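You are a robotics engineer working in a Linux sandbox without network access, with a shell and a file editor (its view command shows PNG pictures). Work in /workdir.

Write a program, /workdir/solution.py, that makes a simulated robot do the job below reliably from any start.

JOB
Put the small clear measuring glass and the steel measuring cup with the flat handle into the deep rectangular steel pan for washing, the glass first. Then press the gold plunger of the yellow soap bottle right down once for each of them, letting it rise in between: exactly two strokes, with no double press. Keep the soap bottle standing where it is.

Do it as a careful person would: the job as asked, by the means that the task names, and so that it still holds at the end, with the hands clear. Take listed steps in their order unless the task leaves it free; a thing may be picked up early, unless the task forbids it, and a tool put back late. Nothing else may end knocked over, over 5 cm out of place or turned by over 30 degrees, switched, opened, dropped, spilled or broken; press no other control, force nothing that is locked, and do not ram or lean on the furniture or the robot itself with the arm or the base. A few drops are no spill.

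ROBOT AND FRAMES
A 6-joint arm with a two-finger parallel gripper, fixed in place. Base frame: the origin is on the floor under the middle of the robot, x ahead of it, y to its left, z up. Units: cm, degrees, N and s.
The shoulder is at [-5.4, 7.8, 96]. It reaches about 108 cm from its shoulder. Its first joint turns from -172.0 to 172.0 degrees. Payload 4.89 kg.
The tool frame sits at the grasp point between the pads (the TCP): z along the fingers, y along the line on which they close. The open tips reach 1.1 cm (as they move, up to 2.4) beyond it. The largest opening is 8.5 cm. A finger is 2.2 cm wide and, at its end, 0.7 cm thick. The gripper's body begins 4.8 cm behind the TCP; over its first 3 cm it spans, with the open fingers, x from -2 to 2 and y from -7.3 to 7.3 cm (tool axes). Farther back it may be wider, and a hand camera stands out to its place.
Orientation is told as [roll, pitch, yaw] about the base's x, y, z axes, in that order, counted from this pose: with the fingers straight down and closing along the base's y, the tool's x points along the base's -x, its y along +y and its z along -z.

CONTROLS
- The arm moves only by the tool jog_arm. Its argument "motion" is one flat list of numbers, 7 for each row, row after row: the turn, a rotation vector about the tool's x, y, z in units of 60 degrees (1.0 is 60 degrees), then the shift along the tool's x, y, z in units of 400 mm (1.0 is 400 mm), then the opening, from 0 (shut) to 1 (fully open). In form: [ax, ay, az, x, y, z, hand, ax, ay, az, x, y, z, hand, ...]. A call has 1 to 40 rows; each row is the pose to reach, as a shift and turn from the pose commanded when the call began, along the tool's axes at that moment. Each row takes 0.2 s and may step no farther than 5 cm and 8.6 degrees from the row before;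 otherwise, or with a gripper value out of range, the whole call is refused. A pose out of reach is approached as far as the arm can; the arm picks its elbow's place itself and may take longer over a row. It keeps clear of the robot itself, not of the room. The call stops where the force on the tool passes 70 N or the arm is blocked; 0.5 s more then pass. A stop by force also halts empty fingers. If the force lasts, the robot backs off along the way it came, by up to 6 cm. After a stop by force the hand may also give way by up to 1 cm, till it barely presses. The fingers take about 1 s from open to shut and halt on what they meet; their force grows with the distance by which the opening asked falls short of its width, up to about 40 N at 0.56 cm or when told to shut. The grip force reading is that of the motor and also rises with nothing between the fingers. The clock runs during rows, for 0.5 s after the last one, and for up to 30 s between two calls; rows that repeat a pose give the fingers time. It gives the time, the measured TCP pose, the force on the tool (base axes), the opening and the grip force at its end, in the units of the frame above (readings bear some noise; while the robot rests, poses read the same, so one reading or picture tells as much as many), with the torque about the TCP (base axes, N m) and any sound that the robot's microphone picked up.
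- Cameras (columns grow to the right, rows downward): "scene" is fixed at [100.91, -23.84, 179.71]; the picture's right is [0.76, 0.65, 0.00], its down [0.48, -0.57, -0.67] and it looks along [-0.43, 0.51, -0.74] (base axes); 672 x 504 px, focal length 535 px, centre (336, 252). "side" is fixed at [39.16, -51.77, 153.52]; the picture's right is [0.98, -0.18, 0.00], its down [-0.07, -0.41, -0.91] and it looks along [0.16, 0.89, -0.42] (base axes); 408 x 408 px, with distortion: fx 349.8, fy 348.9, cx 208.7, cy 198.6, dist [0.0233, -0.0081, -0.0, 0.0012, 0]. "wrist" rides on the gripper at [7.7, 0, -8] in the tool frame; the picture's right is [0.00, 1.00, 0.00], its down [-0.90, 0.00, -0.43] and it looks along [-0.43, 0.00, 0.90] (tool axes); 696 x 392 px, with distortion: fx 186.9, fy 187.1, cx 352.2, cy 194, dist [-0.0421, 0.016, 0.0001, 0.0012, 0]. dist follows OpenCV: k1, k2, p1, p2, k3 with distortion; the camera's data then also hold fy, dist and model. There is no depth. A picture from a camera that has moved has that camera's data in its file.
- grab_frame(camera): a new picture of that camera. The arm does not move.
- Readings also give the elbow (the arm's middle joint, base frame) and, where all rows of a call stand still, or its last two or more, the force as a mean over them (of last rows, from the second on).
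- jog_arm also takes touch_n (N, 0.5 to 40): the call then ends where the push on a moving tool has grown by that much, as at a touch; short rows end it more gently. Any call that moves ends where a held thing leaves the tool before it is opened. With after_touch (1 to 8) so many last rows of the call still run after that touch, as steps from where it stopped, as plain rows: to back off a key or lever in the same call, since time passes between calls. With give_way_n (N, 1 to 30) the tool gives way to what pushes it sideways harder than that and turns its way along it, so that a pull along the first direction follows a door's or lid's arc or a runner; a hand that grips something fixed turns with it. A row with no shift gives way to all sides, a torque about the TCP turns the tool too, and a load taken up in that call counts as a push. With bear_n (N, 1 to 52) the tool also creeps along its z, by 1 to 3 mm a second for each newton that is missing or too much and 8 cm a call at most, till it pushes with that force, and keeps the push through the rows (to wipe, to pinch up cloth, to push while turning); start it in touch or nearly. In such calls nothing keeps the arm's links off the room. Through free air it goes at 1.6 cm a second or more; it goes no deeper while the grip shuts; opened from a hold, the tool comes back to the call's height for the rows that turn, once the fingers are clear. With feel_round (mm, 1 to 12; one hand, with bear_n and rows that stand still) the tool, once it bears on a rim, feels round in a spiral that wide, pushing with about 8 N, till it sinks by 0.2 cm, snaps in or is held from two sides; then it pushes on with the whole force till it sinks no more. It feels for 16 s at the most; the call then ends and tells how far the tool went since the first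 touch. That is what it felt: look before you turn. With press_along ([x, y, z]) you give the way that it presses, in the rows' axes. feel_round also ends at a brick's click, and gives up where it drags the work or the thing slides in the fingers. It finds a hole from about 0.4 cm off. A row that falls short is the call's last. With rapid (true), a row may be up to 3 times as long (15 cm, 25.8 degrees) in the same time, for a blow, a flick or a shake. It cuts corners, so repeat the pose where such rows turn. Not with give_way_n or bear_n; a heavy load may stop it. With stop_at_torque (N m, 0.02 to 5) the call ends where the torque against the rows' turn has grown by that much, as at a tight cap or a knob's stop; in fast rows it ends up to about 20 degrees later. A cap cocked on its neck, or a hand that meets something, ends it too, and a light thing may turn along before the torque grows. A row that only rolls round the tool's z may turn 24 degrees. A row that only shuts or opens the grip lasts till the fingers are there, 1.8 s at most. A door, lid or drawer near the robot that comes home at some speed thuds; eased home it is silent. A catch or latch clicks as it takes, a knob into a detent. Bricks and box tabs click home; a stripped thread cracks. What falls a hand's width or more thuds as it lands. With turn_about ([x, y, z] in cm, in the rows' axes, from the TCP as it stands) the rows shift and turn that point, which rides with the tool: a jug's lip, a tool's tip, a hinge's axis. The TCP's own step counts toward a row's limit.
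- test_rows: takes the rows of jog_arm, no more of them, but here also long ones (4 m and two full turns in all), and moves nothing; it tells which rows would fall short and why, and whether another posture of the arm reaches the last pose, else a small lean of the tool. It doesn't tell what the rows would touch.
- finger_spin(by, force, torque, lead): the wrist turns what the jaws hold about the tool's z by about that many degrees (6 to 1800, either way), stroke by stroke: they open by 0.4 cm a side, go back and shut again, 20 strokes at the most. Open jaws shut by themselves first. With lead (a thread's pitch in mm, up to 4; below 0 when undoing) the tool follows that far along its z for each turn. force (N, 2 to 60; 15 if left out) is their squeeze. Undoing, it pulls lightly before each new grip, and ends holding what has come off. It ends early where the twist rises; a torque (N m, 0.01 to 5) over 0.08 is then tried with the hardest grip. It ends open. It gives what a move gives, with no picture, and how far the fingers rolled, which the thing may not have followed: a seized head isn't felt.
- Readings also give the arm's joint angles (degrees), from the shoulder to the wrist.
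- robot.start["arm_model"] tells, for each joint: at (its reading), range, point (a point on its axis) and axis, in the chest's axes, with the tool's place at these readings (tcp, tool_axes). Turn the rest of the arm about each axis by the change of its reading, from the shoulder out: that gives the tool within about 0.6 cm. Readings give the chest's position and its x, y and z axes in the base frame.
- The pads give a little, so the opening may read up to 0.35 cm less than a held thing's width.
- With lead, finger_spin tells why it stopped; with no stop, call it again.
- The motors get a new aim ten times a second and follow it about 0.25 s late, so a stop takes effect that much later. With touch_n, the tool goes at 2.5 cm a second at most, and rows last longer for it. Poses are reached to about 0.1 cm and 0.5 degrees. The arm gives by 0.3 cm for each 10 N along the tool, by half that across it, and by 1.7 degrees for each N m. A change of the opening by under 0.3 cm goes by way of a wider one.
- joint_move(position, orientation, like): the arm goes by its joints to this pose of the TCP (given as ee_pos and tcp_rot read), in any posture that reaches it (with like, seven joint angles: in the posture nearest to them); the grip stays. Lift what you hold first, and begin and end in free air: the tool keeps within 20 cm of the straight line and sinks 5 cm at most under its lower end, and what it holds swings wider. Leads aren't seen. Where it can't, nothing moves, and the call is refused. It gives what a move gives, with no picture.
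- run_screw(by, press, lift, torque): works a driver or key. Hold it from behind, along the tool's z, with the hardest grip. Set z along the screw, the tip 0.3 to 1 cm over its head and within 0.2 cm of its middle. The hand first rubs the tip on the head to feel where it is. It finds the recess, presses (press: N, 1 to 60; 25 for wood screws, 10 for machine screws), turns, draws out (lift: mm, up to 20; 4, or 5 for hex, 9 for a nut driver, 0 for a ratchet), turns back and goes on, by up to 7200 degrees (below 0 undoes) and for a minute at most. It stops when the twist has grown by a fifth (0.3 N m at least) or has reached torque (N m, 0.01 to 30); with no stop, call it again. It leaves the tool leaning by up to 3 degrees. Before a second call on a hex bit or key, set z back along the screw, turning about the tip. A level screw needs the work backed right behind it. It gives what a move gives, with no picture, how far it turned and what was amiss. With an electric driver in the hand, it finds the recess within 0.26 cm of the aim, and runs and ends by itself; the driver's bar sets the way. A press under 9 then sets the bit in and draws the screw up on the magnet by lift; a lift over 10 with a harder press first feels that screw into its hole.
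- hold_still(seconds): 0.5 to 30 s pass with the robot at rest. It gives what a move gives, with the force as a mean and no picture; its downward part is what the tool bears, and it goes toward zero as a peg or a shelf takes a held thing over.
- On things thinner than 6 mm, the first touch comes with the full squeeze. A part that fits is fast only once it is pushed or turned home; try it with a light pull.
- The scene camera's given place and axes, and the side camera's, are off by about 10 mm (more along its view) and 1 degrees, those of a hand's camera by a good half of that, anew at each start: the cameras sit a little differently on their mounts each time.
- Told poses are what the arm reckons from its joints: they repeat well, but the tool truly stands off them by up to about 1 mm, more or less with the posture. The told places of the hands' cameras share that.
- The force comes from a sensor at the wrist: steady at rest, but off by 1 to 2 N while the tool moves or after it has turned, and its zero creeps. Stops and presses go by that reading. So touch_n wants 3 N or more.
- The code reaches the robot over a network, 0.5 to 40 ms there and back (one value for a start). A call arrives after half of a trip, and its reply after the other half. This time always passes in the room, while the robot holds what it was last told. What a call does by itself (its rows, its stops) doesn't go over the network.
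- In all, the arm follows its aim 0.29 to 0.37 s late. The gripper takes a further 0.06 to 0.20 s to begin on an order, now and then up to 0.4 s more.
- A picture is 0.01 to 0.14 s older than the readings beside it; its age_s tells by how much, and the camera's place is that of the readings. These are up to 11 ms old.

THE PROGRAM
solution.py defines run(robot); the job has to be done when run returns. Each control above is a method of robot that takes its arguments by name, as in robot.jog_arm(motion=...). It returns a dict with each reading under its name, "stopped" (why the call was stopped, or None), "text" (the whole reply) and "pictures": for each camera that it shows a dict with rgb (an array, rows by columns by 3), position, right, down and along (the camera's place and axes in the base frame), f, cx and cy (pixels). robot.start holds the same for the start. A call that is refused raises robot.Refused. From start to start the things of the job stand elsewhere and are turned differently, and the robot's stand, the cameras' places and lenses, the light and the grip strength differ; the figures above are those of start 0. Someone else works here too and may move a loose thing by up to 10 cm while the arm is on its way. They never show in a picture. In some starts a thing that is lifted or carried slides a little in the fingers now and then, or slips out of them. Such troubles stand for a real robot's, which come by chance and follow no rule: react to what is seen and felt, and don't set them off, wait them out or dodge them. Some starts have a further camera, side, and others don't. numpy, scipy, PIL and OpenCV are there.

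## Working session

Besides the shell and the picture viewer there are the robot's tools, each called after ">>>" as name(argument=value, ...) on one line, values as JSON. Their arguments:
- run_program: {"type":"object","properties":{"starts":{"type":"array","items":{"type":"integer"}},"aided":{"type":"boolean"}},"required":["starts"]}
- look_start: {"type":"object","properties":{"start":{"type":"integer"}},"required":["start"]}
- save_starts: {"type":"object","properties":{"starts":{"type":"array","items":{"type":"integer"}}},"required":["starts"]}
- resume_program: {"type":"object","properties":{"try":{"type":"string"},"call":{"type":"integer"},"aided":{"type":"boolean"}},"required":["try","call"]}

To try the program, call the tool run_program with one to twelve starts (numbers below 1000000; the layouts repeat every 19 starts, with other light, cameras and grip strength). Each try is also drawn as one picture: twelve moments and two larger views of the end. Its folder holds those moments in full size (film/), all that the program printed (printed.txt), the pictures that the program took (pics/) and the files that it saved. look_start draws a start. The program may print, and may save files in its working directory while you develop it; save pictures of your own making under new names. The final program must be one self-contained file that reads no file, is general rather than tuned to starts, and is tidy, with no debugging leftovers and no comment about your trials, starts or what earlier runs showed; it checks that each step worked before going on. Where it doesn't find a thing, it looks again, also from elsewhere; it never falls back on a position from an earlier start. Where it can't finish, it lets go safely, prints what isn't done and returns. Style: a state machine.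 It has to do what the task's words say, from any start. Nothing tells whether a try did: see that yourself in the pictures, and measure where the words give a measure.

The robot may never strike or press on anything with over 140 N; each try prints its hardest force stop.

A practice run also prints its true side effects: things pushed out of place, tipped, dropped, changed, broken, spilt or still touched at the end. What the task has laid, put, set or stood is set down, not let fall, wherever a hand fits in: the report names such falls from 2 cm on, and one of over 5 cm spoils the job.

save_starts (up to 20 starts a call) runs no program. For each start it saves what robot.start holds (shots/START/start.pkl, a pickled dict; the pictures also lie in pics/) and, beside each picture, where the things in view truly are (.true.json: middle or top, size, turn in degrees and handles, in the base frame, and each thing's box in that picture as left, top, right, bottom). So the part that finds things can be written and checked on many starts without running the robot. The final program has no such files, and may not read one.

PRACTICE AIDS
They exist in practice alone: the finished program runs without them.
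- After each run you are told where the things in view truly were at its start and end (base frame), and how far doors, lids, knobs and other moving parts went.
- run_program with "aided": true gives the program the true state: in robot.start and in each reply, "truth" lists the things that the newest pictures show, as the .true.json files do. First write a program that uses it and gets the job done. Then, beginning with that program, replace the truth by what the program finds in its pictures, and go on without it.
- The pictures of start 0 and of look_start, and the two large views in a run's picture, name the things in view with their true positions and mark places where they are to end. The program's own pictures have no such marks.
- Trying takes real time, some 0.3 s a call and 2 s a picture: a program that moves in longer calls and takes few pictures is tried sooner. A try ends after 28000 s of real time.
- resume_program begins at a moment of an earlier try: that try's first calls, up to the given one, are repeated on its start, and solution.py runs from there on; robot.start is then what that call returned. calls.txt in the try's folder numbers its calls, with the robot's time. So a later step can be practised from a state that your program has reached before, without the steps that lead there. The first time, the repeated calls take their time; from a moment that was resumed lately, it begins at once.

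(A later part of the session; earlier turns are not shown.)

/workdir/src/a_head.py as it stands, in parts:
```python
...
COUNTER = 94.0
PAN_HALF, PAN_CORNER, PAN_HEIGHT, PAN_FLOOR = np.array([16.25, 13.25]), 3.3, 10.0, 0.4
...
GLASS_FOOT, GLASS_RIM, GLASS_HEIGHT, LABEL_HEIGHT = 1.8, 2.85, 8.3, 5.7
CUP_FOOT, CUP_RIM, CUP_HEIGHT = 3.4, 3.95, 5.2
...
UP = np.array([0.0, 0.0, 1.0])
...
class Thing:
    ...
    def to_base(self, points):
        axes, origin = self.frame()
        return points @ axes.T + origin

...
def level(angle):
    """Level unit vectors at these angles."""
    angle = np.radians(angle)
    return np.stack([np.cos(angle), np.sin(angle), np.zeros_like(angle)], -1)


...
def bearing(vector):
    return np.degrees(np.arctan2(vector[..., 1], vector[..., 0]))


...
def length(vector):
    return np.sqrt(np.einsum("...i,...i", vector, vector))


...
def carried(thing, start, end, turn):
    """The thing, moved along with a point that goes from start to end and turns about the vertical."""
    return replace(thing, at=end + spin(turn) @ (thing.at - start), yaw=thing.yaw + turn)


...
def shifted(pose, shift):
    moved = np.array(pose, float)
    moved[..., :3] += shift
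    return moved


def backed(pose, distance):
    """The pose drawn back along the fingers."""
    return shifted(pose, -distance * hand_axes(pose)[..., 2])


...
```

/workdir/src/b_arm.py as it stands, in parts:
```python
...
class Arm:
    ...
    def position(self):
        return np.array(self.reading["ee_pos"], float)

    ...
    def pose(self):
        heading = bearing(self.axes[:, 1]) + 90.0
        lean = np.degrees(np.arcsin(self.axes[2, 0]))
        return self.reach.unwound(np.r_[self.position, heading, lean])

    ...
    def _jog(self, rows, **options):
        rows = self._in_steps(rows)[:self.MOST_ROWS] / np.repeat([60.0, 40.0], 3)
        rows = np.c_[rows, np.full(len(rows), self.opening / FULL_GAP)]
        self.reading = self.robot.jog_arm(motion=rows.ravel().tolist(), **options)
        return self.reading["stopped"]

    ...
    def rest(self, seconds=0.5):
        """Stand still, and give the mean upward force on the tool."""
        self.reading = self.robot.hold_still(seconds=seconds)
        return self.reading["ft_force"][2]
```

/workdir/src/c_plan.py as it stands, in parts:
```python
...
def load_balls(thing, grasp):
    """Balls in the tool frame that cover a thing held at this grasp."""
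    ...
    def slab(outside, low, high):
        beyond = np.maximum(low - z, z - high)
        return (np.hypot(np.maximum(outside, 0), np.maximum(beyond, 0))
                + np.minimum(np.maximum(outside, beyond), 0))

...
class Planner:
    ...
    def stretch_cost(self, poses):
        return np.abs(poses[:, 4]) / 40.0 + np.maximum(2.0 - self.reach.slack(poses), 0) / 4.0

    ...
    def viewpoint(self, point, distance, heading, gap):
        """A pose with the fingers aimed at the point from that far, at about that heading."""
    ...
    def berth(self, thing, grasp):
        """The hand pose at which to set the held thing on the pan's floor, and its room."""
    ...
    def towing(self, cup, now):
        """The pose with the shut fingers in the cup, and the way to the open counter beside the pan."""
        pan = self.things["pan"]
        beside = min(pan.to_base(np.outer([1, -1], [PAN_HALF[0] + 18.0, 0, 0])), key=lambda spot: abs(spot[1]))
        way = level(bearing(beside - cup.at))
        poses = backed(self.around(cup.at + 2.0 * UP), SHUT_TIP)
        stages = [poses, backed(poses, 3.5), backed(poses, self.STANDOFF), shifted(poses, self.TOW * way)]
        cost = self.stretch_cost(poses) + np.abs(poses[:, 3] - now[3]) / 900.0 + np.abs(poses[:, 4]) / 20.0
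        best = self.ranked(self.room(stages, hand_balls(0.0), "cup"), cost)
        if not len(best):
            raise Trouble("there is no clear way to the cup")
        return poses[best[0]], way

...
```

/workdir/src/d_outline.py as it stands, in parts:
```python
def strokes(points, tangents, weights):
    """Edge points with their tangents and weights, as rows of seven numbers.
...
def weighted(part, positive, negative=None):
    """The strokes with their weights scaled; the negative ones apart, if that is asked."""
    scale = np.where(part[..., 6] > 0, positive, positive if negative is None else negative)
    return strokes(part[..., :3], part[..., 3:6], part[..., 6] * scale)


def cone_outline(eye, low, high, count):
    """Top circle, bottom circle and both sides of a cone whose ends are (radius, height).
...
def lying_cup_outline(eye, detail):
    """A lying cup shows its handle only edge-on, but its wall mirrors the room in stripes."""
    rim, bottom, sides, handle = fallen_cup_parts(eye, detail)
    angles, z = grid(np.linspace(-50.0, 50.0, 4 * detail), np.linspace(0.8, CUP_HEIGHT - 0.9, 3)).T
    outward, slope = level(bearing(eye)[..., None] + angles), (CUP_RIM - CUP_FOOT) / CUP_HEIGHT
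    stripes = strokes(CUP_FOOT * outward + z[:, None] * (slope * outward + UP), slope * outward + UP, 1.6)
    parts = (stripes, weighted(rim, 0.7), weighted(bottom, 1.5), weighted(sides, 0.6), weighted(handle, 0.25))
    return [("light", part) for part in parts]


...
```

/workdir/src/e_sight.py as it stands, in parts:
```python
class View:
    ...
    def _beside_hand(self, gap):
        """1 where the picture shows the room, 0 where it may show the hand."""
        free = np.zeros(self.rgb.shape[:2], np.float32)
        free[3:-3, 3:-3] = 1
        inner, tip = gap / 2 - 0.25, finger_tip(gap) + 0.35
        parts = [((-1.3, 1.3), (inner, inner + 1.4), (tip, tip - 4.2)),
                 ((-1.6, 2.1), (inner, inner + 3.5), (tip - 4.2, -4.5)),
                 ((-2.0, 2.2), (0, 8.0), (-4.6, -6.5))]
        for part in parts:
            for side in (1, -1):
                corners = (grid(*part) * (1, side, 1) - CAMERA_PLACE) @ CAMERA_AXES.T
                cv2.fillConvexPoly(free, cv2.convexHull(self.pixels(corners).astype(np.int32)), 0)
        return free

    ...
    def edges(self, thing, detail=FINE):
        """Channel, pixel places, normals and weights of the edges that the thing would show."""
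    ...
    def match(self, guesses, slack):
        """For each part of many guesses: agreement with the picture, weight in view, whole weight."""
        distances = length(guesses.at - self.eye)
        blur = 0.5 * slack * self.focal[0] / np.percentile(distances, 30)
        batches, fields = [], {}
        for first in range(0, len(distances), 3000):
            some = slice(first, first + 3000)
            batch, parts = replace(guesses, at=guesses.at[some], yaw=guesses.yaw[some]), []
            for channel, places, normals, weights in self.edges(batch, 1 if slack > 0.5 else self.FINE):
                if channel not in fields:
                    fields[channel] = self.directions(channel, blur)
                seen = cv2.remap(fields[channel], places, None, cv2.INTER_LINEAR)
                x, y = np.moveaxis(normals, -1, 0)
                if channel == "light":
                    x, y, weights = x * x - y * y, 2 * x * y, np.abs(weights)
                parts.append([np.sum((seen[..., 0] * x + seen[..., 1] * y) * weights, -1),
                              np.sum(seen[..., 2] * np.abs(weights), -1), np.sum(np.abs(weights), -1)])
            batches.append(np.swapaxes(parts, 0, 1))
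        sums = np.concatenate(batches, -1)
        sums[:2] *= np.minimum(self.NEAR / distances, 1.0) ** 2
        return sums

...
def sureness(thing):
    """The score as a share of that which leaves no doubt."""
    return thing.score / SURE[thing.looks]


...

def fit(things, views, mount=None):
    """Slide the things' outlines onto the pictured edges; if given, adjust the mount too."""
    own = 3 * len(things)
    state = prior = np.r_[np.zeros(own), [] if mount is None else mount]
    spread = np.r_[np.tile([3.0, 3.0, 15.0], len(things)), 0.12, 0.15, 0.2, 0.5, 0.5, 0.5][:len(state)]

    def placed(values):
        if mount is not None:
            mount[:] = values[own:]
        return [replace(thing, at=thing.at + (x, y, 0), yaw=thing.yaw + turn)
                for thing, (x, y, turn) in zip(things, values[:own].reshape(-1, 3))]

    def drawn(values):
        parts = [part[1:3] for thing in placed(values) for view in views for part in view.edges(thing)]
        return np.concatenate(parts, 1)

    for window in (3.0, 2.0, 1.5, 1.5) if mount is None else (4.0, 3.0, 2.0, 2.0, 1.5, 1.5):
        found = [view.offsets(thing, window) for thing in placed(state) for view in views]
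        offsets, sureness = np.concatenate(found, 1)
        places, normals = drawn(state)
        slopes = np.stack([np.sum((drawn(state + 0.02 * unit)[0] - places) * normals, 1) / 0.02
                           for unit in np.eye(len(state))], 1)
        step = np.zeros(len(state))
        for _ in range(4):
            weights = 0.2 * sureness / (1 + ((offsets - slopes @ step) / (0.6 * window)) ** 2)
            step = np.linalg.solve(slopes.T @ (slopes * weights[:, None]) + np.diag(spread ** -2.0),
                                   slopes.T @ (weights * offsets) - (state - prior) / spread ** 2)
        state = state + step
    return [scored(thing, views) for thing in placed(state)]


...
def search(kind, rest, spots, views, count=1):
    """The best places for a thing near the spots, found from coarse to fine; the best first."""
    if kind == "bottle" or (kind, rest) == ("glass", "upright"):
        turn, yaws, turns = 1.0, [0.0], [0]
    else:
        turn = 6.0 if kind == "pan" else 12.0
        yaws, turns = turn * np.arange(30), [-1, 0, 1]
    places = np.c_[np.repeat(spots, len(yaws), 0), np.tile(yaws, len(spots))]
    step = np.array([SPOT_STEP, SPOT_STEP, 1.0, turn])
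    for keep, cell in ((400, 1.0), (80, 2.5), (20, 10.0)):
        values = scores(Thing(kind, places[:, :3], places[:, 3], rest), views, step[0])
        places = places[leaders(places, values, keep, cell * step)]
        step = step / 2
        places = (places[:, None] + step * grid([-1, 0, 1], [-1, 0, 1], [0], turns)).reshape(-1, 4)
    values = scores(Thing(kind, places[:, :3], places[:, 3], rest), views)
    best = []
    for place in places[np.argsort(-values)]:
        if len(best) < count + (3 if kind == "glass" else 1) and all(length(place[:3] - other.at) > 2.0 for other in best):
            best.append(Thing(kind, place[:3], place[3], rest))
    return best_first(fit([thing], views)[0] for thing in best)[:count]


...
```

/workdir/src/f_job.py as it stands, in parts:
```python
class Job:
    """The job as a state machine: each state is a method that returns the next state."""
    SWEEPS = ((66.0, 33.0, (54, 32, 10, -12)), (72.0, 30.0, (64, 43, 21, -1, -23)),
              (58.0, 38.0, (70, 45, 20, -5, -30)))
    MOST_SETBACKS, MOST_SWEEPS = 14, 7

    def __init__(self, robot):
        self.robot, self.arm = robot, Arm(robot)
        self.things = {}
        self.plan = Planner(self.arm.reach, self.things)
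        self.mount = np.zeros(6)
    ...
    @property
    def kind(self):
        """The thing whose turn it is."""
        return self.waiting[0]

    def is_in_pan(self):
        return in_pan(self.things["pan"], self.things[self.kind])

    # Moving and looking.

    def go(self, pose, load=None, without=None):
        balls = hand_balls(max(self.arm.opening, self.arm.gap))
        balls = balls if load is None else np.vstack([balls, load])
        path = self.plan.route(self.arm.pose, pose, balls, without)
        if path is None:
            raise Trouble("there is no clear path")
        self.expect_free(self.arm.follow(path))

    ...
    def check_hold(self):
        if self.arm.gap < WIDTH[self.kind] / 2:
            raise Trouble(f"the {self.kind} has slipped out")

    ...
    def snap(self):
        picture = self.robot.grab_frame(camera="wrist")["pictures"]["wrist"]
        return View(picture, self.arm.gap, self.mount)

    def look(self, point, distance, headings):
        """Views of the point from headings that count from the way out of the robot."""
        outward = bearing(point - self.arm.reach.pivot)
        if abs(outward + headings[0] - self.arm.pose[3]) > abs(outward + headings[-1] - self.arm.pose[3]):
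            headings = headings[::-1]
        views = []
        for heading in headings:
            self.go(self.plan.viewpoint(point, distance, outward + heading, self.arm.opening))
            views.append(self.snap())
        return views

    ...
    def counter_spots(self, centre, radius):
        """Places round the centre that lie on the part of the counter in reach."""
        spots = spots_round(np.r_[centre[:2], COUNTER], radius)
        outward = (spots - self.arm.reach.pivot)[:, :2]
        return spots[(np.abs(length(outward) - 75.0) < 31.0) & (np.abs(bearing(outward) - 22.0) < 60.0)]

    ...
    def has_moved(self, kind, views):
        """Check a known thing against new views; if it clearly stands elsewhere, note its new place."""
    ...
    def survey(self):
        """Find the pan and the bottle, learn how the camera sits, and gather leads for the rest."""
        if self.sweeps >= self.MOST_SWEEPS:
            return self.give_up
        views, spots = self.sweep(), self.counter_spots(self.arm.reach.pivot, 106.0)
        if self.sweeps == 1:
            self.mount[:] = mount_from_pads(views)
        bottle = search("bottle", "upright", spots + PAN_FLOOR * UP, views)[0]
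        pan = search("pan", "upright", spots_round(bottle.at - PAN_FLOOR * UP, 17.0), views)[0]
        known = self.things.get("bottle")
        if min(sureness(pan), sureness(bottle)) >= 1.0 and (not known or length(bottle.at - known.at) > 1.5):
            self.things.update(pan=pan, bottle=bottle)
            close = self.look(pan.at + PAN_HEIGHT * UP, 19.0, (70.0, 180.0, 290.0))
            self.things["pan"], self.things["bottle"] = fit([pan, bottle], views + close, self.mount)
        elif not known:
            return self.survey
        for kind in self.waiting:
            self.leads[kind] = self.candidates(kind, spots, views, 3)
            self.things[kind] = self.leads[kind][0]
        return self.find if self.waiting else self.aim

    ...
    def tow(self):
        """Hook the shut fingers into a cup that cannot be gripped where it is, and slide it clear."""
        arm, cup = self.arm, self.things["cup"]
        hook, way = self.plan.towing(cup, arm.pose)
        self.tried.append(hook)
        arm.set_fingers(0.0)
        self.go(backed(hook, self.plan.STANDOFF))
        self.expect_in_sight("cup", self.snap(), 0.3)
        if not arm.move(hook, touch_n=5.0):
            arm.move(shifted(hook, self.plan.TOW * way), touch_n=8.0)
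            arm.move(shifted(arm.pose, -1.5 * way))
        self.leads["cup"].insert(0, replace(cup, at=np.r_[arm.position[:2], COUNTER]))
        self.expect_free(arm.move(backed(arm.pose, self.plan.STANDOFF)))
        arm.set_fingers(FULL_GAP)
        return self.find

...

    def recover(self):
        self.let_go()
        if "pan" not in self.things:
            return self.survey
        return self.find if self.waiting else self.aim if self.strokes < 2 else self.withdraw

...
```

```bash
cd /workdir && awk 'length>100{print FILENAME":"FNR":"length": "$0}' src/[a-f]_*.py | sed 's/src\///'
```

```text
a_head.py:59:108:         return f"{self.rest.split()[0]} cup" if self.kind == "cup" and self.rest != "upright" else self.kind
a_head.py:126:103:     """The thing, moved along with a point that goes from start to end and turns about the vertical."""
b_arm.py:104:108:                 stopped = self._jog(rows if len(rest) else np.vstack([rows, rows[-1], rows[-1]]), **options)
c_plan.py:3:111: CAMERA_BALLS = np.array([(8.5, 0, -9.3, 2.6), (5.5, 0, -11.5, 1.5), (-4.8, 0, -8.5, 2.2), (-4.8, 0, -11, 2.2)])
c_plan.py:63:104:     return np.minimum(slab(radial - CUP_RIM, 0, CUP_HEIGHT), slab(handle, CUP_HEIGHT - 0.5, CUP_HEIGHT))
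c_plan.py:167:103:         """The best grasp from which the thing can also be carried to the pan and set down, or None."""
c_plan.py:183:104:         """The pose with the shut fingers in the cup, and the way to the open counter beside the pan."""
c_plan.py:185:111:         beside = min(pan.to_base(np.outer([1, -1], [PAN_HALF[0] + 18.0, 0, 0])), key=lambda spot: abs(spot[1]))
c_plan.py:188:106:         stages = [poses, backed(poses, 3.5), backed(poses, self.STANDOFF), shifted(poses, self.TOW * way)]
c_plan.py:189:107:         cost = self.stretch_cost(poses) + np.abs(poses[:, 3] - now[3]) / 900.0 + np.abs(poses[:, 4]) / 20.0
c_plan.py:207:106:         """Ways from start to end: straight, over or round; if low by the pan, also away from it first."""
c_plan.py:217:105:                 outsets += [shifted(start, step * level(pan.yaw + bearing(away))) for step in (3.0, 5.0)]
c_plan.py:225:104:         return sorted(paths, key=lambda path: length(np.diff(path, axis=0) * (1, 1, 3, 0.1, 0.1)).sum())
d_outline.py:75:106:     top, bottom, sides = cone_outline(eye, (GLASS_FOOT, 0), (GLASS_RIM - 0.03, GLASS_HEIGHT), 20 * detail)
d_outline.py:117:106:     stripes = strokes(CUP_FOOT * outward + z[:, None] * (slope * outward + UP), slope * outward + UP, 1.6)
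d_outline.py:118:110:     parts = (stripes, weighted(rim, 0.7), weighted(bottom, 1.5), weighted(sides, 0.6), weighted(handle, 0.25))
d_outline.py:128:106:         parts += [strokes(points * (1, side, 1), (end - start) * (1, side, 1), -side) for side in (1, -1)]
d_outline.py:134:101: OUTLINES = {"pan": pan_outline, "bottle": bottle_outline, "glass": glass_outline, "cup": cup_outline,
d_outline.py:135:103:             "upturned cup": upturned_cup_outline, "lying cup": lying_cup_outline, "pads": pads_outline}
d_outline.py:137:102: SURE = {"pan": 0.5, "bottle": 0.6, "glass": 0.38, "cup": 0.5, "upturned cup": 0.48, "lying cup": 0.35}
e_sight.py:9:103:     GRAIN = {"light": (1.0, 0.012), "shade": (1.0, 0.012), "green": (1.5, 0.001), "gold": (1.0, 0.012)}
e_sight.py:93:106:         red, green, blue = np.moveaxis(cv2.remap(self.rgb, places, None, cv2.INTER_LINEAR) / 255.0, -1, 0)
e_sight.py:94:112:         return (blue - red) / (red + green + blue + 0.12), cv2.remap(self.free, places, None, cv2.INTER_NEAREST)
e_sight.py:108:102:         """For each part of many guesses: agreement with the picture, weight in view, whole weight."""
e_sight.py:115:104:             for channel, places, normals, weights in self.edges(batch, 1 if slack > 0.5 else self.FINE):
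e_sight.py:123:103:                               np.sum(seen[..., 2] * np.abs(weights), -1), np.sum(np.abs(weights), -1)])
e_sight.py:194:103:     spread = np.r_[np.tile([3.0, 3.0, 15.0], len(things)), 0.12, 0.15, 0.2, 0.5, 0.5, 0.5][:len(state)]
e_sight.py:203:103:         parts = [part[1:3] for thing in placed(values) for view in views for part in view.edges(thing)]
e_sight.py:259:123:         if len(best) < count + (3 if kind == "glass" else 1) and all(length(place[:3] - other.at) > 2.0 for other in best):
f_job.py:72:106:         if abs(outward + headings[0] - self.arm.pose[3]) > abs(outward + headings[-1] - self.arm.pose[3]):
f_job.py:105:104:         return spots[(np.abs(length(outward) - 75.0) < 31.0) & (np.abs(bearing(outward) - 22.0) < 60.0)]
f_job.py:124:104:         """Check a known thing against new views; if it clearly stands elsewhere, note its new place."""
f_job.py:152:109:         if min(sureness(pan), sureness(bottle)) >= 1.0 and (not known or length(bottle.at - known.at) > 1.5):
f_job.py:155:101:             self.things["pan"], self.things["bottle"] = fit([pan, bottle], views + close, self.mount)
f_job.py:209:102:         """Hook the shut fingers into a cup that cannot be gripped where it is, and slide it clear."""
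f_job.py:247:107:         self.go(shifted(self.berth, self.plan.CARRY_HEIGHT * UP), load_balls(thing, self.grasp), self.kind)
f_job.py:250:108:         return self.carry if self.has_moved("pan", views) or self.has_moved("bottle", views) else self.lower
f_job.py:264:110:         thing = carried(self.things[self.kind], self.grasp[:3], self.berth[:3], self.berth[3] - self.grasp[3])
f_job.py:331:106:             self.leads[self.kind] = [replace(self.things[self.kind], at=np.r_[arm.position[:2], COUNTER])]
```

```bash
cd /workdir && cp -r src dev/src_before_tidy && python3 - <<'E'
def sub(f, a, b):
    s = open('src/'+f).read(); assert s.count(a) == 1, (f, a, s.count(a)); open('src/'+f, 'w').write(s.replace(a, b))
A,B,C,D,E_,F='a_head.py','b_arm.py','c_plan.py','d_outline.py','e_sight.py','f_job.py'
sub(A, '''        return f"{self.rest.split()[0]} cup" if self.kind == "cup" and self.rest != "upright" else self.kind
''', '''        fallen_cup = self.kind == "cup" and self.rest != "upright"
        return f"{self.rest.split()[0]} cup" if fallen_cup else self.kind
''')
sub(A, '"""The thing, moved along with a point that goes from start to end and turns about the vertical."""', '"""The thing, moved with a point that goes from start to end and turns about the vertical."""')
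sub(B, '''                stopped = self._jog(rows if len(rest) else np.vstack([rows, rows[-1], rows[-1]]), **options)
''', '''                if not len(rest):
                    rows = np.vstack([rows, rows[-1], rows[-1]])
                stopped = self._jog(rows, **options)
''')
sub(C, '''CAMERA_BALLS = np.array([(8.5, 0, -9.3, 2.6), (5.5, 0, -11.5, 1.5), (-4.8, 0, -8.5, 2.2), (-4.8, 0, -11, 2.2)])''',
 '''CAMERA_BALLS = np.array([(8.5, 0, -9.3, 2.6), (5.5, 0, -11.5, 1.5),
                         (-4.8, 0, -8.5, 2.2), (-4.8, 0, -11.0, 2.2)])''')
sub(C, '''    return np.minimum(slab(radial - CUP_RIM, 0, CUP_HEIGHT), slab(handle, CUP_HEIGHT - 0.5, CUP_HEIGHT))''',
 '''    return np.minimum(slab(radial - CUP_RIM, 0, CUP_HEIGHT),
                      slab(handle, CUP_HEIGHT - 0.5, CUP_HEIGHT))''')
sub(C, '"""The best grasp from which the thing can also be carried to the pan and set down, or None."""', '"""The best grasp that also lets the thing be carried to the pan and set down, or None."""')
sub(C, '"""The pose with the shut fingers in the cup, and the way to the open counter beside the pan."""', '"""The pose with the shut fingers in the cup, and the way to the counter beside the pan."""')
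sub(C, '''        pan = self.things["pan"]
        beside = min(pan.to_base(np.outer([1, -1], [PAN_HALF[0] + 18.0, 0, 0])), key=lambda spot: abs(spot[1]))
        way = level(bearing(beside - cup.at))
''', '''        beside = self.things["pan"].to_base(np.outer([1, -1], [PAN_HALF[0] + 18.0, 0, 0]))
        way = level(bearing(min(beside, key=lambda spot: abs(spot[1])) - cup.at))
''')
sub(C, '''        stages = [poses, backed(poses, 3.5), backed(poses, self.STANDOFF), shifted(poses, self.TOW * way)]
        cost = self.stretch_cost(poses) + np.abs(poses[:, 3] - now[3]) / 900.0 + np.abs(poses[:, 4]) / 20.0
''', '''        stages = [backed(poses, back) for back in (0.0, 3.5, self.STANDOFF)]
        stages.append(shifted(poses, self.TOW * way))
        cost = self.stretch_cost(poses) + np.abs(poses[:, 4]) / 20.0
        cost += np.abs(poses[:, 3] - now[3]) / 900.0
''')
sub(C, '"""Ways from start to end: straight, over or round; if low by the pan, also away from it first."""', '"""Ways from start to end: straight, over or round, or first away from the pan\'s wall."""')
sub(C, '''                outsets += [shifted(start, step * level(pan.yaw + bearing(away))) for step in (3.0, 5.0)]
''', '''                outward = level(pan.yaw + bearing(away))
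                outsets += [shifted(start, step * outward) for step in (3.0, 5.0)]
''')
sub(C, '''        return sorted(paths, key=lambda path: length(np.diff(path, axis=0) * (1, 1, 3, 0.1, 0.1)).sum())
''', '''        effort = np.array([1.0, 1.0, 3.0, 0.1, 0.1])
        return sorted(paths, key=lambda path: length(np.diff(path, axis=0) * effort).sum())
''')
sub(D, '''    top, bottom, sides = cone_outline(eye, (GLASS_FOOT, 0), (GLASS_RIM - 0.03, GLASS_HEIGHT), 20 * detail)
''', '''    ends = (GLASS_FOOT, 0), (GLASS_RIM - 0.03, GLASS_HEIGHT)
    top, bottom, sides = cone_outline(eye, *ends, 20 * detail)
''')
sub(D, '''    outward, slope = level(bearing(eye)[..., None] + angles), (CUP_RIM - CUP_FOOT) / CUP_HEIGHT
    stripes = strokes(CUP_FOOT * outward + z[:, None] * (slope * outward + UP), slope * outward + UP, 1.6)
    parts = (stripes, weighted(rim, 0.7), weighted(bottom, 1.5), weighted(sides, 0.6), weighted(handle, 0.25))
''', '''    outward = level(bearing(eye)[..., None] + angles)
    upward = (CUP_RIM - CUP_FOOT) / CUP_HEIGHT * outward + UP
    stripes = strokes(CUP_FOOT * outward + z[:, None] * upward, upward, 1.6)
    parts = (stripes, weighted(rim, 0.7), weighted(bottom, 1.5), weighted(sides, 0.6),
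             weighted(handle, 0.25))
''')
sub(D, '''        parts += [strokes(points * (1, side, 1), (end - start) * (1, side, 1), -side) for side in (1, -1)]
''', '''        for side in (1, -1):
            parts.append(strokes(points * (1, side, 1), (end - start) * (1, side, 1), -side))
''')
sub(D, '''OUTLINES = {"pan": pan_outline, "bottle": bottle_outline, "glass": glass_outline, "cup": cup_outline,
            "upturned cup": upturned_cup_outline, "lying cup": lying_cup_outline, "pads": pads_outline}''',
'''OUTLINES = {"pan": pan_outline, "bottle": bottle_outline, "glass": glass_outline,
            "cup": cup_outline, "upturned cup": upturned_cup_outline,
            "lying cup": lying_cup_outline, "pads": pads_outline}''')
sub(D, '''SURE = {"pan": 0.5, "bottle": 0.6, "glass": 0.38, "cup": 0.5, "upturned cup": 0.48, "lying cup": 0.35}''',
'''SURE = {"pan": 0.5, "bottle": 0.6, "glass": 0.38,
        "cup": 0.5, "upturned cup": 0.48, "lying cup": 0.35}''')
sub(E_, '''    GRAIN = {"light": (1.0, 0.012), "shade": (1.0, 0.012), "green": (1.5, 0.001), "gold": (1.0, 0.012)}
''', '''    # For each channel: its smoothing in pixels, and the slope below which an edge is only grain.
    GRAIN = {"light": (1.0, 0.012), "shade": (1.0, 0.012),
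             "green": (1.5, 0.001), "gold": (1.0, 0.012)}
''')
sub(E_, '''        red, green, blue = np.moveaxis(cv2.remap(self.rgb, places, None, cv2.INTER_LINEAR) / 255.0, -1, 0)
        return (blue - red) / (red + green + blue + 0.12), cv2.remap(self.free, places, None, cv2.INTER_NEAREST)
''', '''        colours = cv2.remap(self.rgb, places, None, cv2.INTER_LINEAR) / 255.0
        blue = (colours[..., 2] - colours[..., 0]) / (colours.sum(-1) + 0.12)
        return blue, cv2.remap(self.free, places, None, cv2.INTER_NEAREST)
''')
sub(E_, '"""For each part of many guesses: agreement with the picture, weight in view, whole weight."""', '"""For each part of many guesses: its agreement, its weight in view, its whole weight."""')
sub(E_, '''        batches, fields = [], {}
''', '''        detail = 1 if slack > 0.5 else self.FINE
        batches, fields = [], {}
''')
sub(E_, 'self.edges(batch, 1 if slack > 0.5 else self.FINE)', 'self.edges(batch, detail)')
sub(E_, '''                              np.sum(seen[..., 2] * np.abs(weights), -1), np.sum(np.abs(weights), -1)])
''', '''                              np.sum(seen[..., 2] * np.abs(weights), -1),
                              np.sum(np.abs(weights), -1)])
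''')
sub(E_, '''    spread = np.r_[np.tile([3.0, 3.0, 15.0], len(things)), 0.12, 0.15, 0.2, 0.5, 0.5, 0.5][:len(state)]
''', '''    spread = np.r_[np.tile(PLACE_SPREAD, len(things)), MOUNT_SPREAD][:len(state)]
''')
sub(E_, '''def fit(things, views, mount=None):''', '''# How far a fit may be expected to move a thing (x, y, yaw) and the camera (shift, turn).
PLACE_SPREAD, MOUNT_SPREAD = (3.0, 3.0, 15.0), (0.12, 0.15, 0.2, 0.5, 0.5, 0.5)


def fit(things, views, mount=None):''')
sub(E_, '''        parts = [part[1:3] for thing in placed(values) for view in views for part in view.edges(thing)]
        return np.concatenate(parts, 1)
''', '''        return np.concatenate([part[1:3] for thing in placed(values) for view in views
                               for part in view.edges(thing)], 1)
''')
sub(E_, '''        offsets, sureness = np.concatenate(found, 1)''', '''        offsets, trust = np.concatenate(found, 1)''')
sub(E_, '''0.2 * sureness / (1 +''', '''0.2 * trust / (1 +''')
sub(E_, '''    best = []
    for place in places[np.argsort(-values)]:
        if len(best) < count + (3 if kind == "glass" else 1) and all(length(place[:3] - other.at) > 2.0 for other in best):
''', '''    best, spare = [], 3 if kind == "glass" else 1
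    for place in places[np.argsort(-values)]:
        if len(best) < count + spare and all(length(place[:3] - other.at) > 2.0 for other in best):
''')
sub(F, '''        outward = bearing(point - self.arm.reach.pivot)
        if abs(outward + headings[0] - self.arm.pose[3]) > abs(outward + headings[-1] - self.arm.pose[3]):
            headings = headings[::-1]
        views = []
        for heading in headings:
            self.go(self.plan.viewpoint(point, distance, outward + heading, self.arm.opening))
''', '''        headings = bearing(point - self.arm.reach.pivot) + np.array(headings)
        turns = np.abs(headings - self.arm.pose[3])
        views = []
        for heading in headings[::-1] if turns[0] > turns[-1] else headings:
            self.go(self.plan.viewpoint(point, distance, heading, self.arm.opening))
''')
sub(F, '''        return spots[(np.abs(length(outward) - 75.0) < 31.0) & (np.abs(bearing(outward) - 22.0) < 60.0)]
''', '''        distance, azimuth = length(outward), bearing(outward)
        return spots[(distance > self.NEAREST) & (distance < self.FARTHEST)
                     & (azimuth > self.RIGHTMOST) & (azimuth < self.LEFTMOST)]
''')
sub(F, '''    SWEEPS = ((66.0''', '''    # The stretch of counter that is searched, as seen from the arm's first joint.
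    NEAREST, FARTHEST, RIGHTMOST, LEFTMOST = 44.0, 106.0, -38.0, 82.0
    # Arcs along which the hand looks it over: radius, height over the counter, azimuths.
    SWEEPS = ((66.0''')
sub(F, 'self.counter_spots(self.arm.reach.pivot, 106.0)', 'self.counter_spots(self.arm.reach.pivot, self.FARTHEST)')
sub(F, '"""Check a known thing against new views; if it clearly stands elsewhere, note its new place."""', '"""Check a known thing against new views; if it clearly stands elsewhere, note where."""')
sub(F, '''        if min(sureness(pan), sureness(bottle)) >= 1.0 and (not known or length(bottle.at - known.at) > 1.5):
            self.things.update(pan=pan, bottle=bottle)
            close = self.look(pan.at + PAN_HEIGHT * UP, 19.0, (70.0, 180.0, 290.0))
            self.things["pan"], self.things["bottle"] = fit([pan, bottle], views + close, self.mount)
''', '''        news = not known or length(bottle.at - known.at) > 1.5
        if news and min(sureness(pan), sureness(bottle)) >= 1.0:
            self.things.update(pan=pan, bottle=bottle)
            close = self.look(pan.at + PAN_HEIGHT * UP, 19.0, (70.0, 180.0, 290.0))
            pan, bottle = fit([pan, bottle], views + close, self.mount)
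            self.things.update(pan=pan, bottle=bottle)
''')
sub(F, '"""Hook the shut fingers into a cup that cannot be gripped where it is, and slide it clear."""', '"""Hook the shut fingers into a cup that cannot be gripped in place; slide it clear."""')
sub(F, '''        self.go(shifted(self.berth, self.plan.CARRY_HEIGHT * UP), load_balls(thing, self.grasp), self.kind)
        self.check_hold()
        views = [self.snap()]
        return self.carry if self.has_moved("pan", views) or self.has_moved("bottle", views) else self.lower
''', '''        above = shifted(self.berth, self.plan.CARRY_HEIGHT * UP)
        self.go(above, load_balls(thing, self.grasp), self.kind)
        self.check_hold()
        views = [self.snap()]
        moved = self.has_moved("pan", views) or self.has_moved("bottle", views)
        return self.carry if moved else self.lower
''')
sub(F, '''        thing = carried(self.things[self.kind], self.grasp[:3], self.berth[:3], self.berth[3] - self.grasp[3])
''', '''        turn = self.berth[3] - self.grasp[3]
        thing = carried(self.things[self.kind], self.grasp[:3], self.berth[:3], turn)
''')
sub(F, '''            self.leads[self.kind] = [replace(self.things[self.kind], at=np.r_[arm.position[:2], COUNTER])]
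''', '''            self.leads[self.kind] = [self.under_hand(self.things[self.kind])]
''')
sub(F, '''        self.leads["cup"].insert(0, replace(cup, at=np.r_[arm.position[:2], COUNTER]))
''', '''        self.leads["cup"].insert(0, self.under_hand(cup))
''')
sub(F, '''    # Moving and looking.
''', '''    def under_hand(self, thing):
        return replace(thing, at=np.r_[self.arm.position[:2], COUNTER])

    # Moving and looking.
''')
sub(F, '''    def recover(self):
''', '''    def recover(self):
        """After a setback: free the hand, then look anew for whatever is still to be done."""
''')
E
sh dev/mk.sh final; awk 'length>100{print FILENAME":"FNR":"length": "$0}' src/[a-f]_*.py; wc solution.py
```

```text
 1352  7420 63289 solution.py
```

>>> run_program(starts=[100,101,102,103,104,105,106,107,108,109])

```text
start 100: the program ran to its end; ended at 185 s after 86 calls; force stops 0; side effects: none; picture: runs/017_start100/film.png
truly, at the start (base frame, cm): measuring glass middle [96.7, 23.6, 98.2], turned -31.0 degrees; steel pan middle [64.9, 51.1, 99.0], turned -45.0 degrees; measuring cup middle [86.3, 32.9, 96.6], turned 45.0 degrees; soap pump middle [75.8, 47.6, 110.8], slid to -0.0 (shut 0.0, open 1.2)
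truly, at the end (base frame, cm): measuring glass middle [63.8, 58.8, 98.6], turned -4.0 degrees; steel pan middle [64.9, 51.1, 99.0], turned -45.0 degrees; measuring cup middle [66.6, 46.7, 97.0], turned -50.0 degrees; soap pump middle [75.8, 47.6, 110.8], slid to -0.0 (shut 0.0, open 1.2); soap bottle middle [76.5, 47.9, 101.3], turned -45.0 degrees; front right hob knob middle [103.1, 42.0, 95.6], turned to 0.0 degrees (shut 0.0, open 240.0)
truly, parts that move: soap pump slides from 0 (shut) to 12 (open) mm: -0 at the start, -0 to 12 on the way, -0 at the end; front right hob knob turns from 0 (shut) to 240 (open) degrees: 0 at the start, 0 to 0 on the way, 0 at the end; front left hob knob turns from 0 (shut) to 240 (open) degrees: 0 at the start, 0 to 0 on the way, 0 at the end; rear left hob knob turns from 0 (shut) to 240 (open) degrees: 0 at the start, 0 to 0 on the way, 0 at the end
Done.

start 101: the program ran to its end; ended at 187 s after 84 calls; force stops 0; side effects: none; picture: runs/017_start101/film.png
truly, at the start (base frame, cm): measuring glass middle [88.2, 2.3, 98.2], turned 20.0 degrees; steel pan middle [44.0, 51.1, 99.0], turned -45.0 degrees; measuring cup middle [64.1, 33.9, 96.6], turned 30.0 degrees; soap pump middle [54.9, 47.6, 110.8], slid to -0.0 (shut 0.0, open 1.2)
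truly, at the end (base frame, cm): measuring glass middle [42.8, 58.6, 98.6], turned -10.0 degrees; steel pan middle [44.0, 51.1, 99.0], turned -45.0 degrees; measuring cup middle [42.2, 46.0, 97.0], turned -70.0 degrees; soap pump middle [54.9, 47.6, 110.8], slid to -0.0 (shut 0.0, open 1.2); soap bottle middle [55.6, 47.9, 101.3], turned -45.0 degrees
truly, parts that move: soap pump slides from 0 (shut) to 12 (open) mm: -0 at the start, -0 to 12 on the way, -0 at the end; front right hob knob turns from 0 (shut) to 240 (open) degrees: 0 at the start, 0 to 0 on the way, 0 at the end; front left hob knob turns from 0 (shut) to 240 (open) degrees: 0 at the start, 0 to 0 on the way, 0 at the end; kitchen scale tare button slides from 0 (shut) to 2 (open) mm: -0 at the start, -0 to -0 on the way, -0 at the end
Done.

start 102: the program ran to its end; ended at 190 s after 84 calls; force stops 0; side effects: none; picture: runs/017_start102/film.png
truly, at the start (base frame, cm): measuring glass middle [78.8, 12.3, 98.2], turned 94.0 degrees; steel pan middle [68.4, 47.6, 99.0], turned -45.0 degrees; measuring cup middle [89.7, 29.4, 96.6], turned 45.0 degrees; soap pump middle [79.3, 44.2, 110.8], slid to -0.0 (shut 0.0, open 1.2)
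truly, at the end (base frame, cm): measuring glass middle [64.2, 54.0, 98.6], turned 134.0 degrees; steel pan middle [68.4, 47.6, 99.0], turned -45.0 degrees; measuring cup middle [68.4, 49.1, 97.0], turned 60.0 degrees; soap pump middle [79.2, 44.2, 110.8], slid to -0.0 (shut 0.0, open 1.2); soap bottle middle [80.0, 44.4, 101.3], turned -45.0 degrees; front right hob knob middle [103.1, 42.0, 95.6], turned to 0.0 degrees (shut 0.0, open 240.0)
truly, parts that move: soap pump slides from 0 (shut) to 12 (open) mm: -0 at the start, -0 to 12 on the way, -0 at the end; front right hob knob turns from 0 (shut) to 240 (open) degrees: 0 at the start, 0 to 0 on the way, 0 at the end; front left hob knob turns from 0 (shut) to 240 (open) degrees: 0 at the start, 0 to 0 on the way, 0 at the end; rear left hob knob turns from 0 (shut) to 240 (open) degrees: 0 at the start, 0 to 0 on the way, 0 at the end
Done.

start 103: the program ran to its end; ended at 183 s after 80 calls; force stops 0; side effects: none; picture: runs/017_start103/film.png
truly, at the start (base frame, cm): measuring glass middle [96.4, 11.9, 98.2], turned -140.0 degrees; steel pan middle [48.5, 48.5, 99.0], turned -45.0 degrees; measuring cup middle [65.8, 18.8, 96.6], turned -101.0 degrees; soap pump middle [59.4, 45.1, 110.8], slid to -0.0 (shut 0.0, open 1.2)
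truly, at the end (base frame, cm): measuring glass middle [46.5, 57.1, 98.6], turned -39.0 degrees; steel pan middle [48.5, 48.5, 99.0], turned -45.0 degrees; measuring cup middle [47.8, 42.5, 97.0], turned -70.0 degrees; soap pump middle [59.4, 45.1, 110.8], slid to -0.0 (shut 0.0, open 1.2); soap bottle middle [60.2, 45.3, 101.3], turned -45.0 degrees
truly, parts that move: soap pump slides from 0 (shut) to 12 (open) mm: -0 at the start, -0 to 12 on the way, -0 at the end; front right hob knob turns from 0 (shut) to 240 (open) degrees: 0 at the start, 0 to 0 on the way, 0 at the end; front left hob knob turns from 0 (shut) to 240 (open) degrees: 0 at the start, 0 to 0 on the way, 0 at the end; rear left hob knob turns from 0 (shut) to 240 (open) degrees: 0 at the start, 0 to 0 on the way, 0 at the end; kitchen scale tare button slides from 0 (shut) to 2 (open) mm: -0 at the start, -0 to -0 on the way, -0 at the end
Done.

start 104: the program ran to its end; ended at 185 s after 84 calls; force stops 0; side effects: none; picture: runs/017_start104/film.png
truly, at the start (base frame, cm): measuring glass middle [90.9, 16.6, 98.2], turned -38.0 degrees; steel pan middle [60.3, 55.7, 99.0], turned -45.0 degrees; measuring cup middle [77.5, 32.9, 96.6], turned -66.0 degrees; soap pump middle [71.2, 52.2, 110.8], slid to -0.0 (shut 0.0, open 1.2)
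truly, at the end (base frame, cm): measuring glass middle [58.1, 61.9, 98.6], turned 6.0 degrees; steel pan middle [60.3, 55.7, 99.0], turned -45.0 degrees; measuring cup middle [60.1, 49.8, 97.0], turned -64.0 degrees; soap pump middle [71.2, 52.2, 110.8], slid to -0.0 (shut 0.0, open 1.2); soap bottle middle [72.0, 52.5, 101.3], turned -45.0 degrees
truly, parts that move: soap pump slides from 0 (shut) to 12 (open) mm: -0 at the start, -0 to 12 on the way, -0 at the end; front right hob knob turns from 0 (shut) to 240 (open) degrees: 0 at the start, 0 to 0 on the way, 0 at the end; front left hob knob turns from 0 (shut) to 240 (open) degrees: 0 at the start, 0 to 0 on the way, 0 at the end; utensil drawer slides from 0 (shut) to 340 (open) mm: 0 at the start, 0 to 0 on the way, 0 at the end; kitchen scale tare button slides from 0 (shut) to 2 (open) mm: -0 at the start, -0 to -0 on the way, -0 at the end
Done.

start 105: the program ran to its end; ended at 182 s after 81 calls; force stops 0; side effects: none; picture: runs/017_start105/film.png
truly, at the start (base frame, cm): measuring glass middle [87.2, -2.7, 98.2], turned -104.0 degrees; steel pan middle [68.6, 40.3, 99.0], turned -45.0 degrees; measuring cup middle [90.0, 22.1, 96.6], turned 45.0 degrees; soap pump middle [79.5, 36.9, 110.8], slid to -0.0 (shut 0.0, open 1.2)
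truly, at the end (base frame, cm): measuring glass middle [67.7, 47.8, 98.6], turned -74.0 degrees; steel pan middle [68.6, 40.3, 99.0], turned -45.0 degrees; measuring cup middle [70.3, 35.9, 97.0], turned -50.0 degrees; soap pump middle [79.5, 36.9, 110.8], slid to -0.0 (shut 0.0, open 1.2); soap bottle middle [80.2, 37.2, 101.3], turned -45.0 degrees; front right hob knob middle [103.1, 35.0, 95.6], turned to 0.0 degrees (shut 0.0, open 240.0)
truly, parts that move: soap pump slides from 0 (shut) to 12 (open) mm: -0 at the start, -0 to 12 on the way, -0 at the end; front right hob knob turns from 0 (shut) to 240 (open) degrees: 0 at the start, 0 to 0 on the way, 0 at the end; front left hob knob turns from 0 (shut) to 240 (open) degrees: 0 at the start, 0 to 0 on the way, 0 at the end; rear left hob knob turns from 0 (shut) to 240 (open) degrees: 0 at the start, 0 to 0 on the way, 0 at the end
Done.

start 106: the program ran to its end; ended at 187 s after 82 calls; force stops 0; side effects: none; picture: runs/017_start106/film.png
truly, at the start (base frame, cm): measuring glass middle [93.9, -9.8, 98.2], turned 96.0 degrees; steel pan middle [57.3, 44.5, 99.0], turned -45.0 degrees; measuring cup middle [78.7, 26.3, 96.6], turned 45.0 degrees; soap pump middle [68.2, 41.1, 110.8], slid to -0.0 (shut 0.0, open 1.2)
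truly, at the end (base frame, cm): measuring glass middle [56.3, 52.1, 98.6], turned 115.0 degrees; steel pan middle [57.3, 44.5, 99.0], turned -45.0 degrees; measuring cup middle [59.1, 40.2, 97.0], turned -50.0 degrees; soap pump middle [68.2, 41.1, 110.8], slid to -0.0 (shut 0.0, open 1.2); soap bottle middle [68.9, 41.4, 101.3], turned -45.0 degrees; front right hob knob middle [96.0, 34.9, 95.6], turned to 0.0 degrees (shut 0.0, open 240.0)
truly, parts that move: soap pump slides from 0 (shut) to 12 (open) mm: -0 at the start, -0 to 12 on the way, -0 at the end; front right hob knob turns from 0 (shut) to 240 (open) degrees: 0 at the start, 0 to 0 on the way, 0 at the end; front left hob knob turns from 0 (shut) to 240 (open) degrees: 0 at the start, 0 to 0 on the way, 0 at the end; rear left hob knob turns from 0 (shut) to 240 (open) degrees: 0 at the start, 0 to 0 on the way, 0 at the end
Done.

start 107: the program ran to its end; ended at 181 s after 80 calls; force stops 0; side effects: none; picture: runs/017_start107/film.png
truly, at the start (base frame, cm): measuring glass middle [94.2, 22.9, 98.2], turned -97.0 degrees; steel pan middle [54.6, 47.6, 99.0], turned -45.0 degrees; measuring cup middle [70.9, 25.6, 96.6], turned 156.0 degrees; soap pump middle [65.5, 44.2, 110.8], slid to -0.0 (shut 0.0, open 1.2)
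truly, at the end (base frame, cm): measuring glass middle [53.6, 55.4, 98.6], turned -7.0 degrees; steel pan middle [54.6, 47.6, 99.0], turned -45.0 degrees; measuring cup middle [50.4, 49.1, 97.0], turned 120.0 degrees; soap pump middle [65.5, 44.1, 110.8], slid to -0.0 (shut 0.0, open 1.2); soap bottle middle [66.3, 44.4, 101.3], turned -45.0 degrees
truly, parts that move: soap pump slides from 0 (shut) to 12 (open) mm: -0 at the start, -0 to 12 on the way, -0 at the end; front right hob knob turns from 0 (shut) to 240 (open) degrees: 0 at the start, 0 to 0 on the way, 0 at the end; front left hob knob turns from 0 (shut) to 240 (open) degrees: 0 at the start, 0 to 0 on the way, 0 at the end; rear left hob knob turns from 0 (shut) to 240 (open) degrees: 0 at the start, 0 to 0 on the way, 0 at the end; utensil drawer slides from 0 (shut) to 340 (open) mm: 0 at the start, 0 to 0 on the way, 0 at the end; kitchen scale tare button slides from 0 (shut) to 2 (open) mm: -0 at the start, -0 to -0 on the way, -0 at the end
Done.

start 108: the program ran to its end; ended at 203 s after 87 calls; force stops 0; side effects: none; picture: runs/017_start108/film.png
truly, at the start (base frame, cm): measuring glass middle [70.0, 23.9, 98.2], turned 121.0 degrees; steel pan middle [56.5, 52.4, 99.0], turned -45.0 degrees; measuring cup middle [77.9, 34.2, 96.6], turned 45.0 degrees; soap pump middle [67.4, 49.0, 110.8], slid to -0.0 (shut 0.0, open 1.2)
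truly, at the end (base frame, cm): measuring glass middle [53.3, 59.8, 98.6], turned 112.0 degrees; steel pan middle [56.5, 52.4, 99.0], turned -45.0 degrees; measuring cup middle [58.2, 52.6, 97.0], turned 50.0 degrees; soap pump middle [67.4, 48.9, 110.8], slid to -0.0 (shut 0.0, open 1.2); soap bottle middle [68.1, 49.2, 101.3], turned -45.0 degrees; front right hob knob middle [96.0, 42.0, 95.6], turned to 0.0 degrees (shut 0.0, open 240.0)
truly, parts that move: soap pump slides from 0 (shut) to 12 (open) mm: -0 at the start, -0 to 12 on the way, -0 at the end; front right hob knob turns from 0 (shut) to 240 (open) degrees: 0 at the start, 0 to 0 on the way, 0 at the end; front left hob knob turns from 0 (shut) to 240 (open) degrees: 0 at the start, 0 to 0 on the way, 0 at the end; rear left hob knob turns from 0 (shut) to 240 (open) degrees: 0 at the start, 0 to 0 on the way, 0 at the end
Done.

start 109: the program ran to its end; ended at 189 s after 84 calls; force stops 0; side effects: none; picture: runs/017_start109/film.png
truly, at the start (base frame, cm): measuring glass middle [84.4, 5.3, 98.2], turned 111.0 degrees; steel pan middle [65.2, 43.7, 99.0], turned -45.0 degrees; measuring cup middle [86.6, 25.5, 96.6], turned 45.0 degrees; soap pump middle [76.1, 40.3, 110.8], slid to -0.0 (shut 0.0, open 1.2)
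truly, at the end (base frame, cm): measuring glass middle [62.0, 51.1, 98.6], turned 81.0 degrees; steel pan middle [65.2, 43.7, 99.0], turned -45.0 degrees; measuring cup middle [66.9, 44.0, 97.0], turned 49.0 degrees; soap pump middle [76.1, 40.3, 110.8], slid to -0.0 (shut 0.0, open 1.2); soap bottle middle [76.8, 40.6, 101.3], turned -45.0 degrees; front right hob knob middle [99.5, 38.5, 95.6], turned to 0.0 degrees (shut 0.0, open 240.0)
truly, parts that move: soap pump slides from 0 (shut) to 12 (open) mm: -0 at the start, -0 to 12 on the way, -0 at the end; front right hob knob turns from 0 (shut) to 240 (open) degrees: 0 at the start, 0 to 0 on the way, 0 at the end; front left hob knob turns from 0 (shut) to 240 (open) degrees: 0 at the start, 0 to 0 on the way, 0 at the end; rear left hob knob turns from 0 (shut) to 240 (open) degrees: 0 at the start, 0 to 0 on the way, 0 at the end
Done.
```

View /workdir/runs/017_start102/film.png

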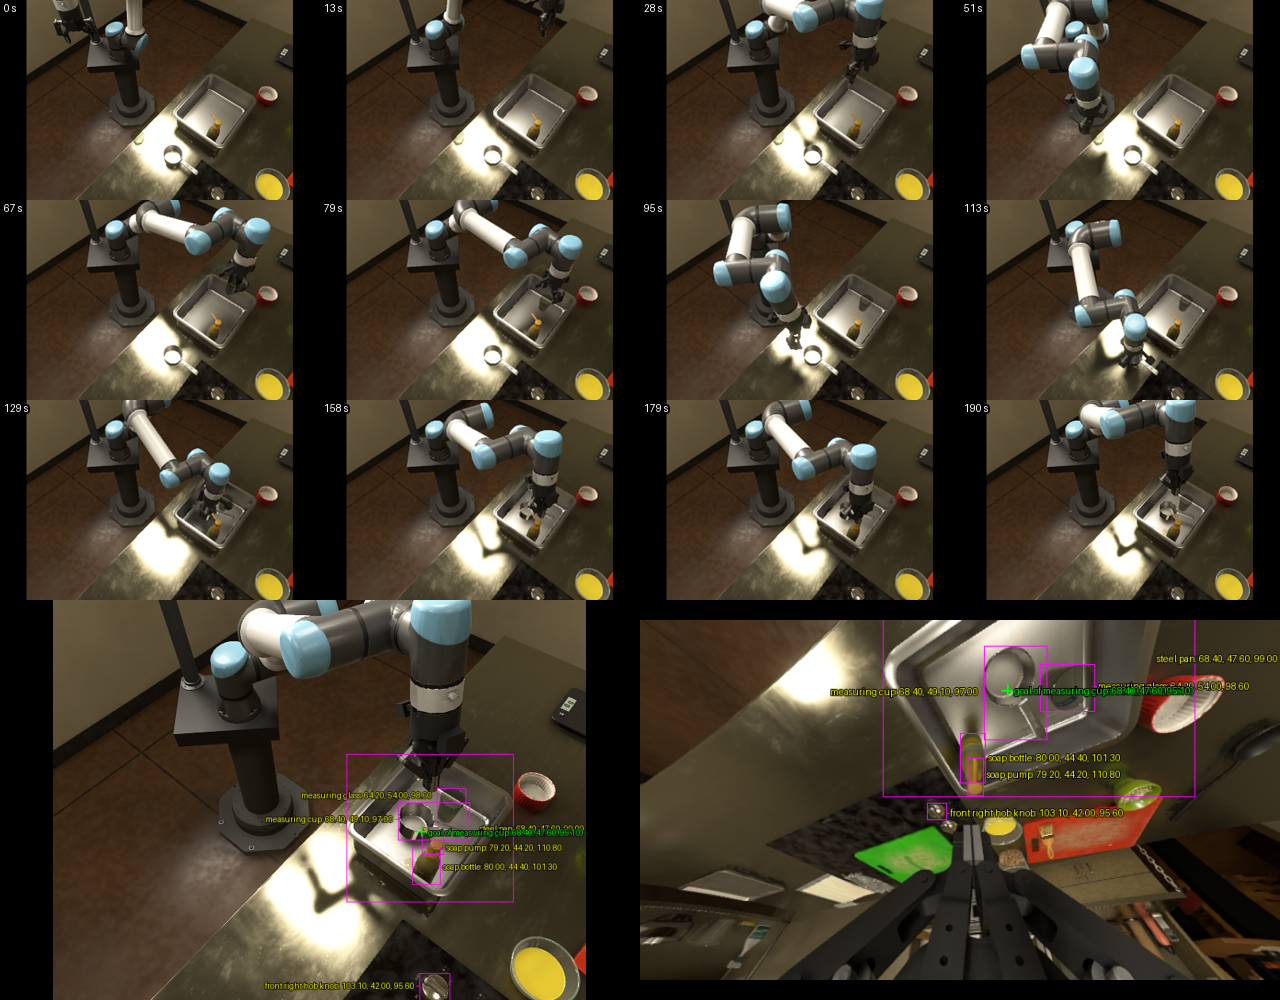

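```bash
cd /workdir && cp solution.py dev/fallback2.py && cat runs/017_start10*/printed.txt; tail -22 runs/017_start102/calls.txt; ls runs/017_start102/film
```

```text
Done.
Done.
Done.
Done.
Done.
Done.
Done.
Done.
Done.
Done.
63 164.2 s jog_arm
64 165.2 s hold_still
65 166.0 s jog_arm
66 167.1 s hold_still
67 167.9 s jog_arm
68 168.9 s hold_still
69 170.5 s jog_arm
70 171.8 s jog_arm
71 173.3 s hold_still
72 173.3 s grab_frame
73 174.7 s jog_arm
74 175.7 s hold_still
75 179.4 s jog_arm
76 180.4 s hold_still
77 181.2 s jog_arm
78 182.2 s hold_still
79 183.1 s jog_arm
80 184.1 s hold_still
81 185.7 s jog_arm
82 186.9 s jog_arm
83 188.4 s hold_still
84 190.3 s jog_arm
00_0s.png
01_13s.png
02_28s.png
03_51s.png
04_67s.png
05_79s.png
06_95s.png
07_113s.png
08_129s.png
09_158s.png
10_179s.png
11_190s.png
```

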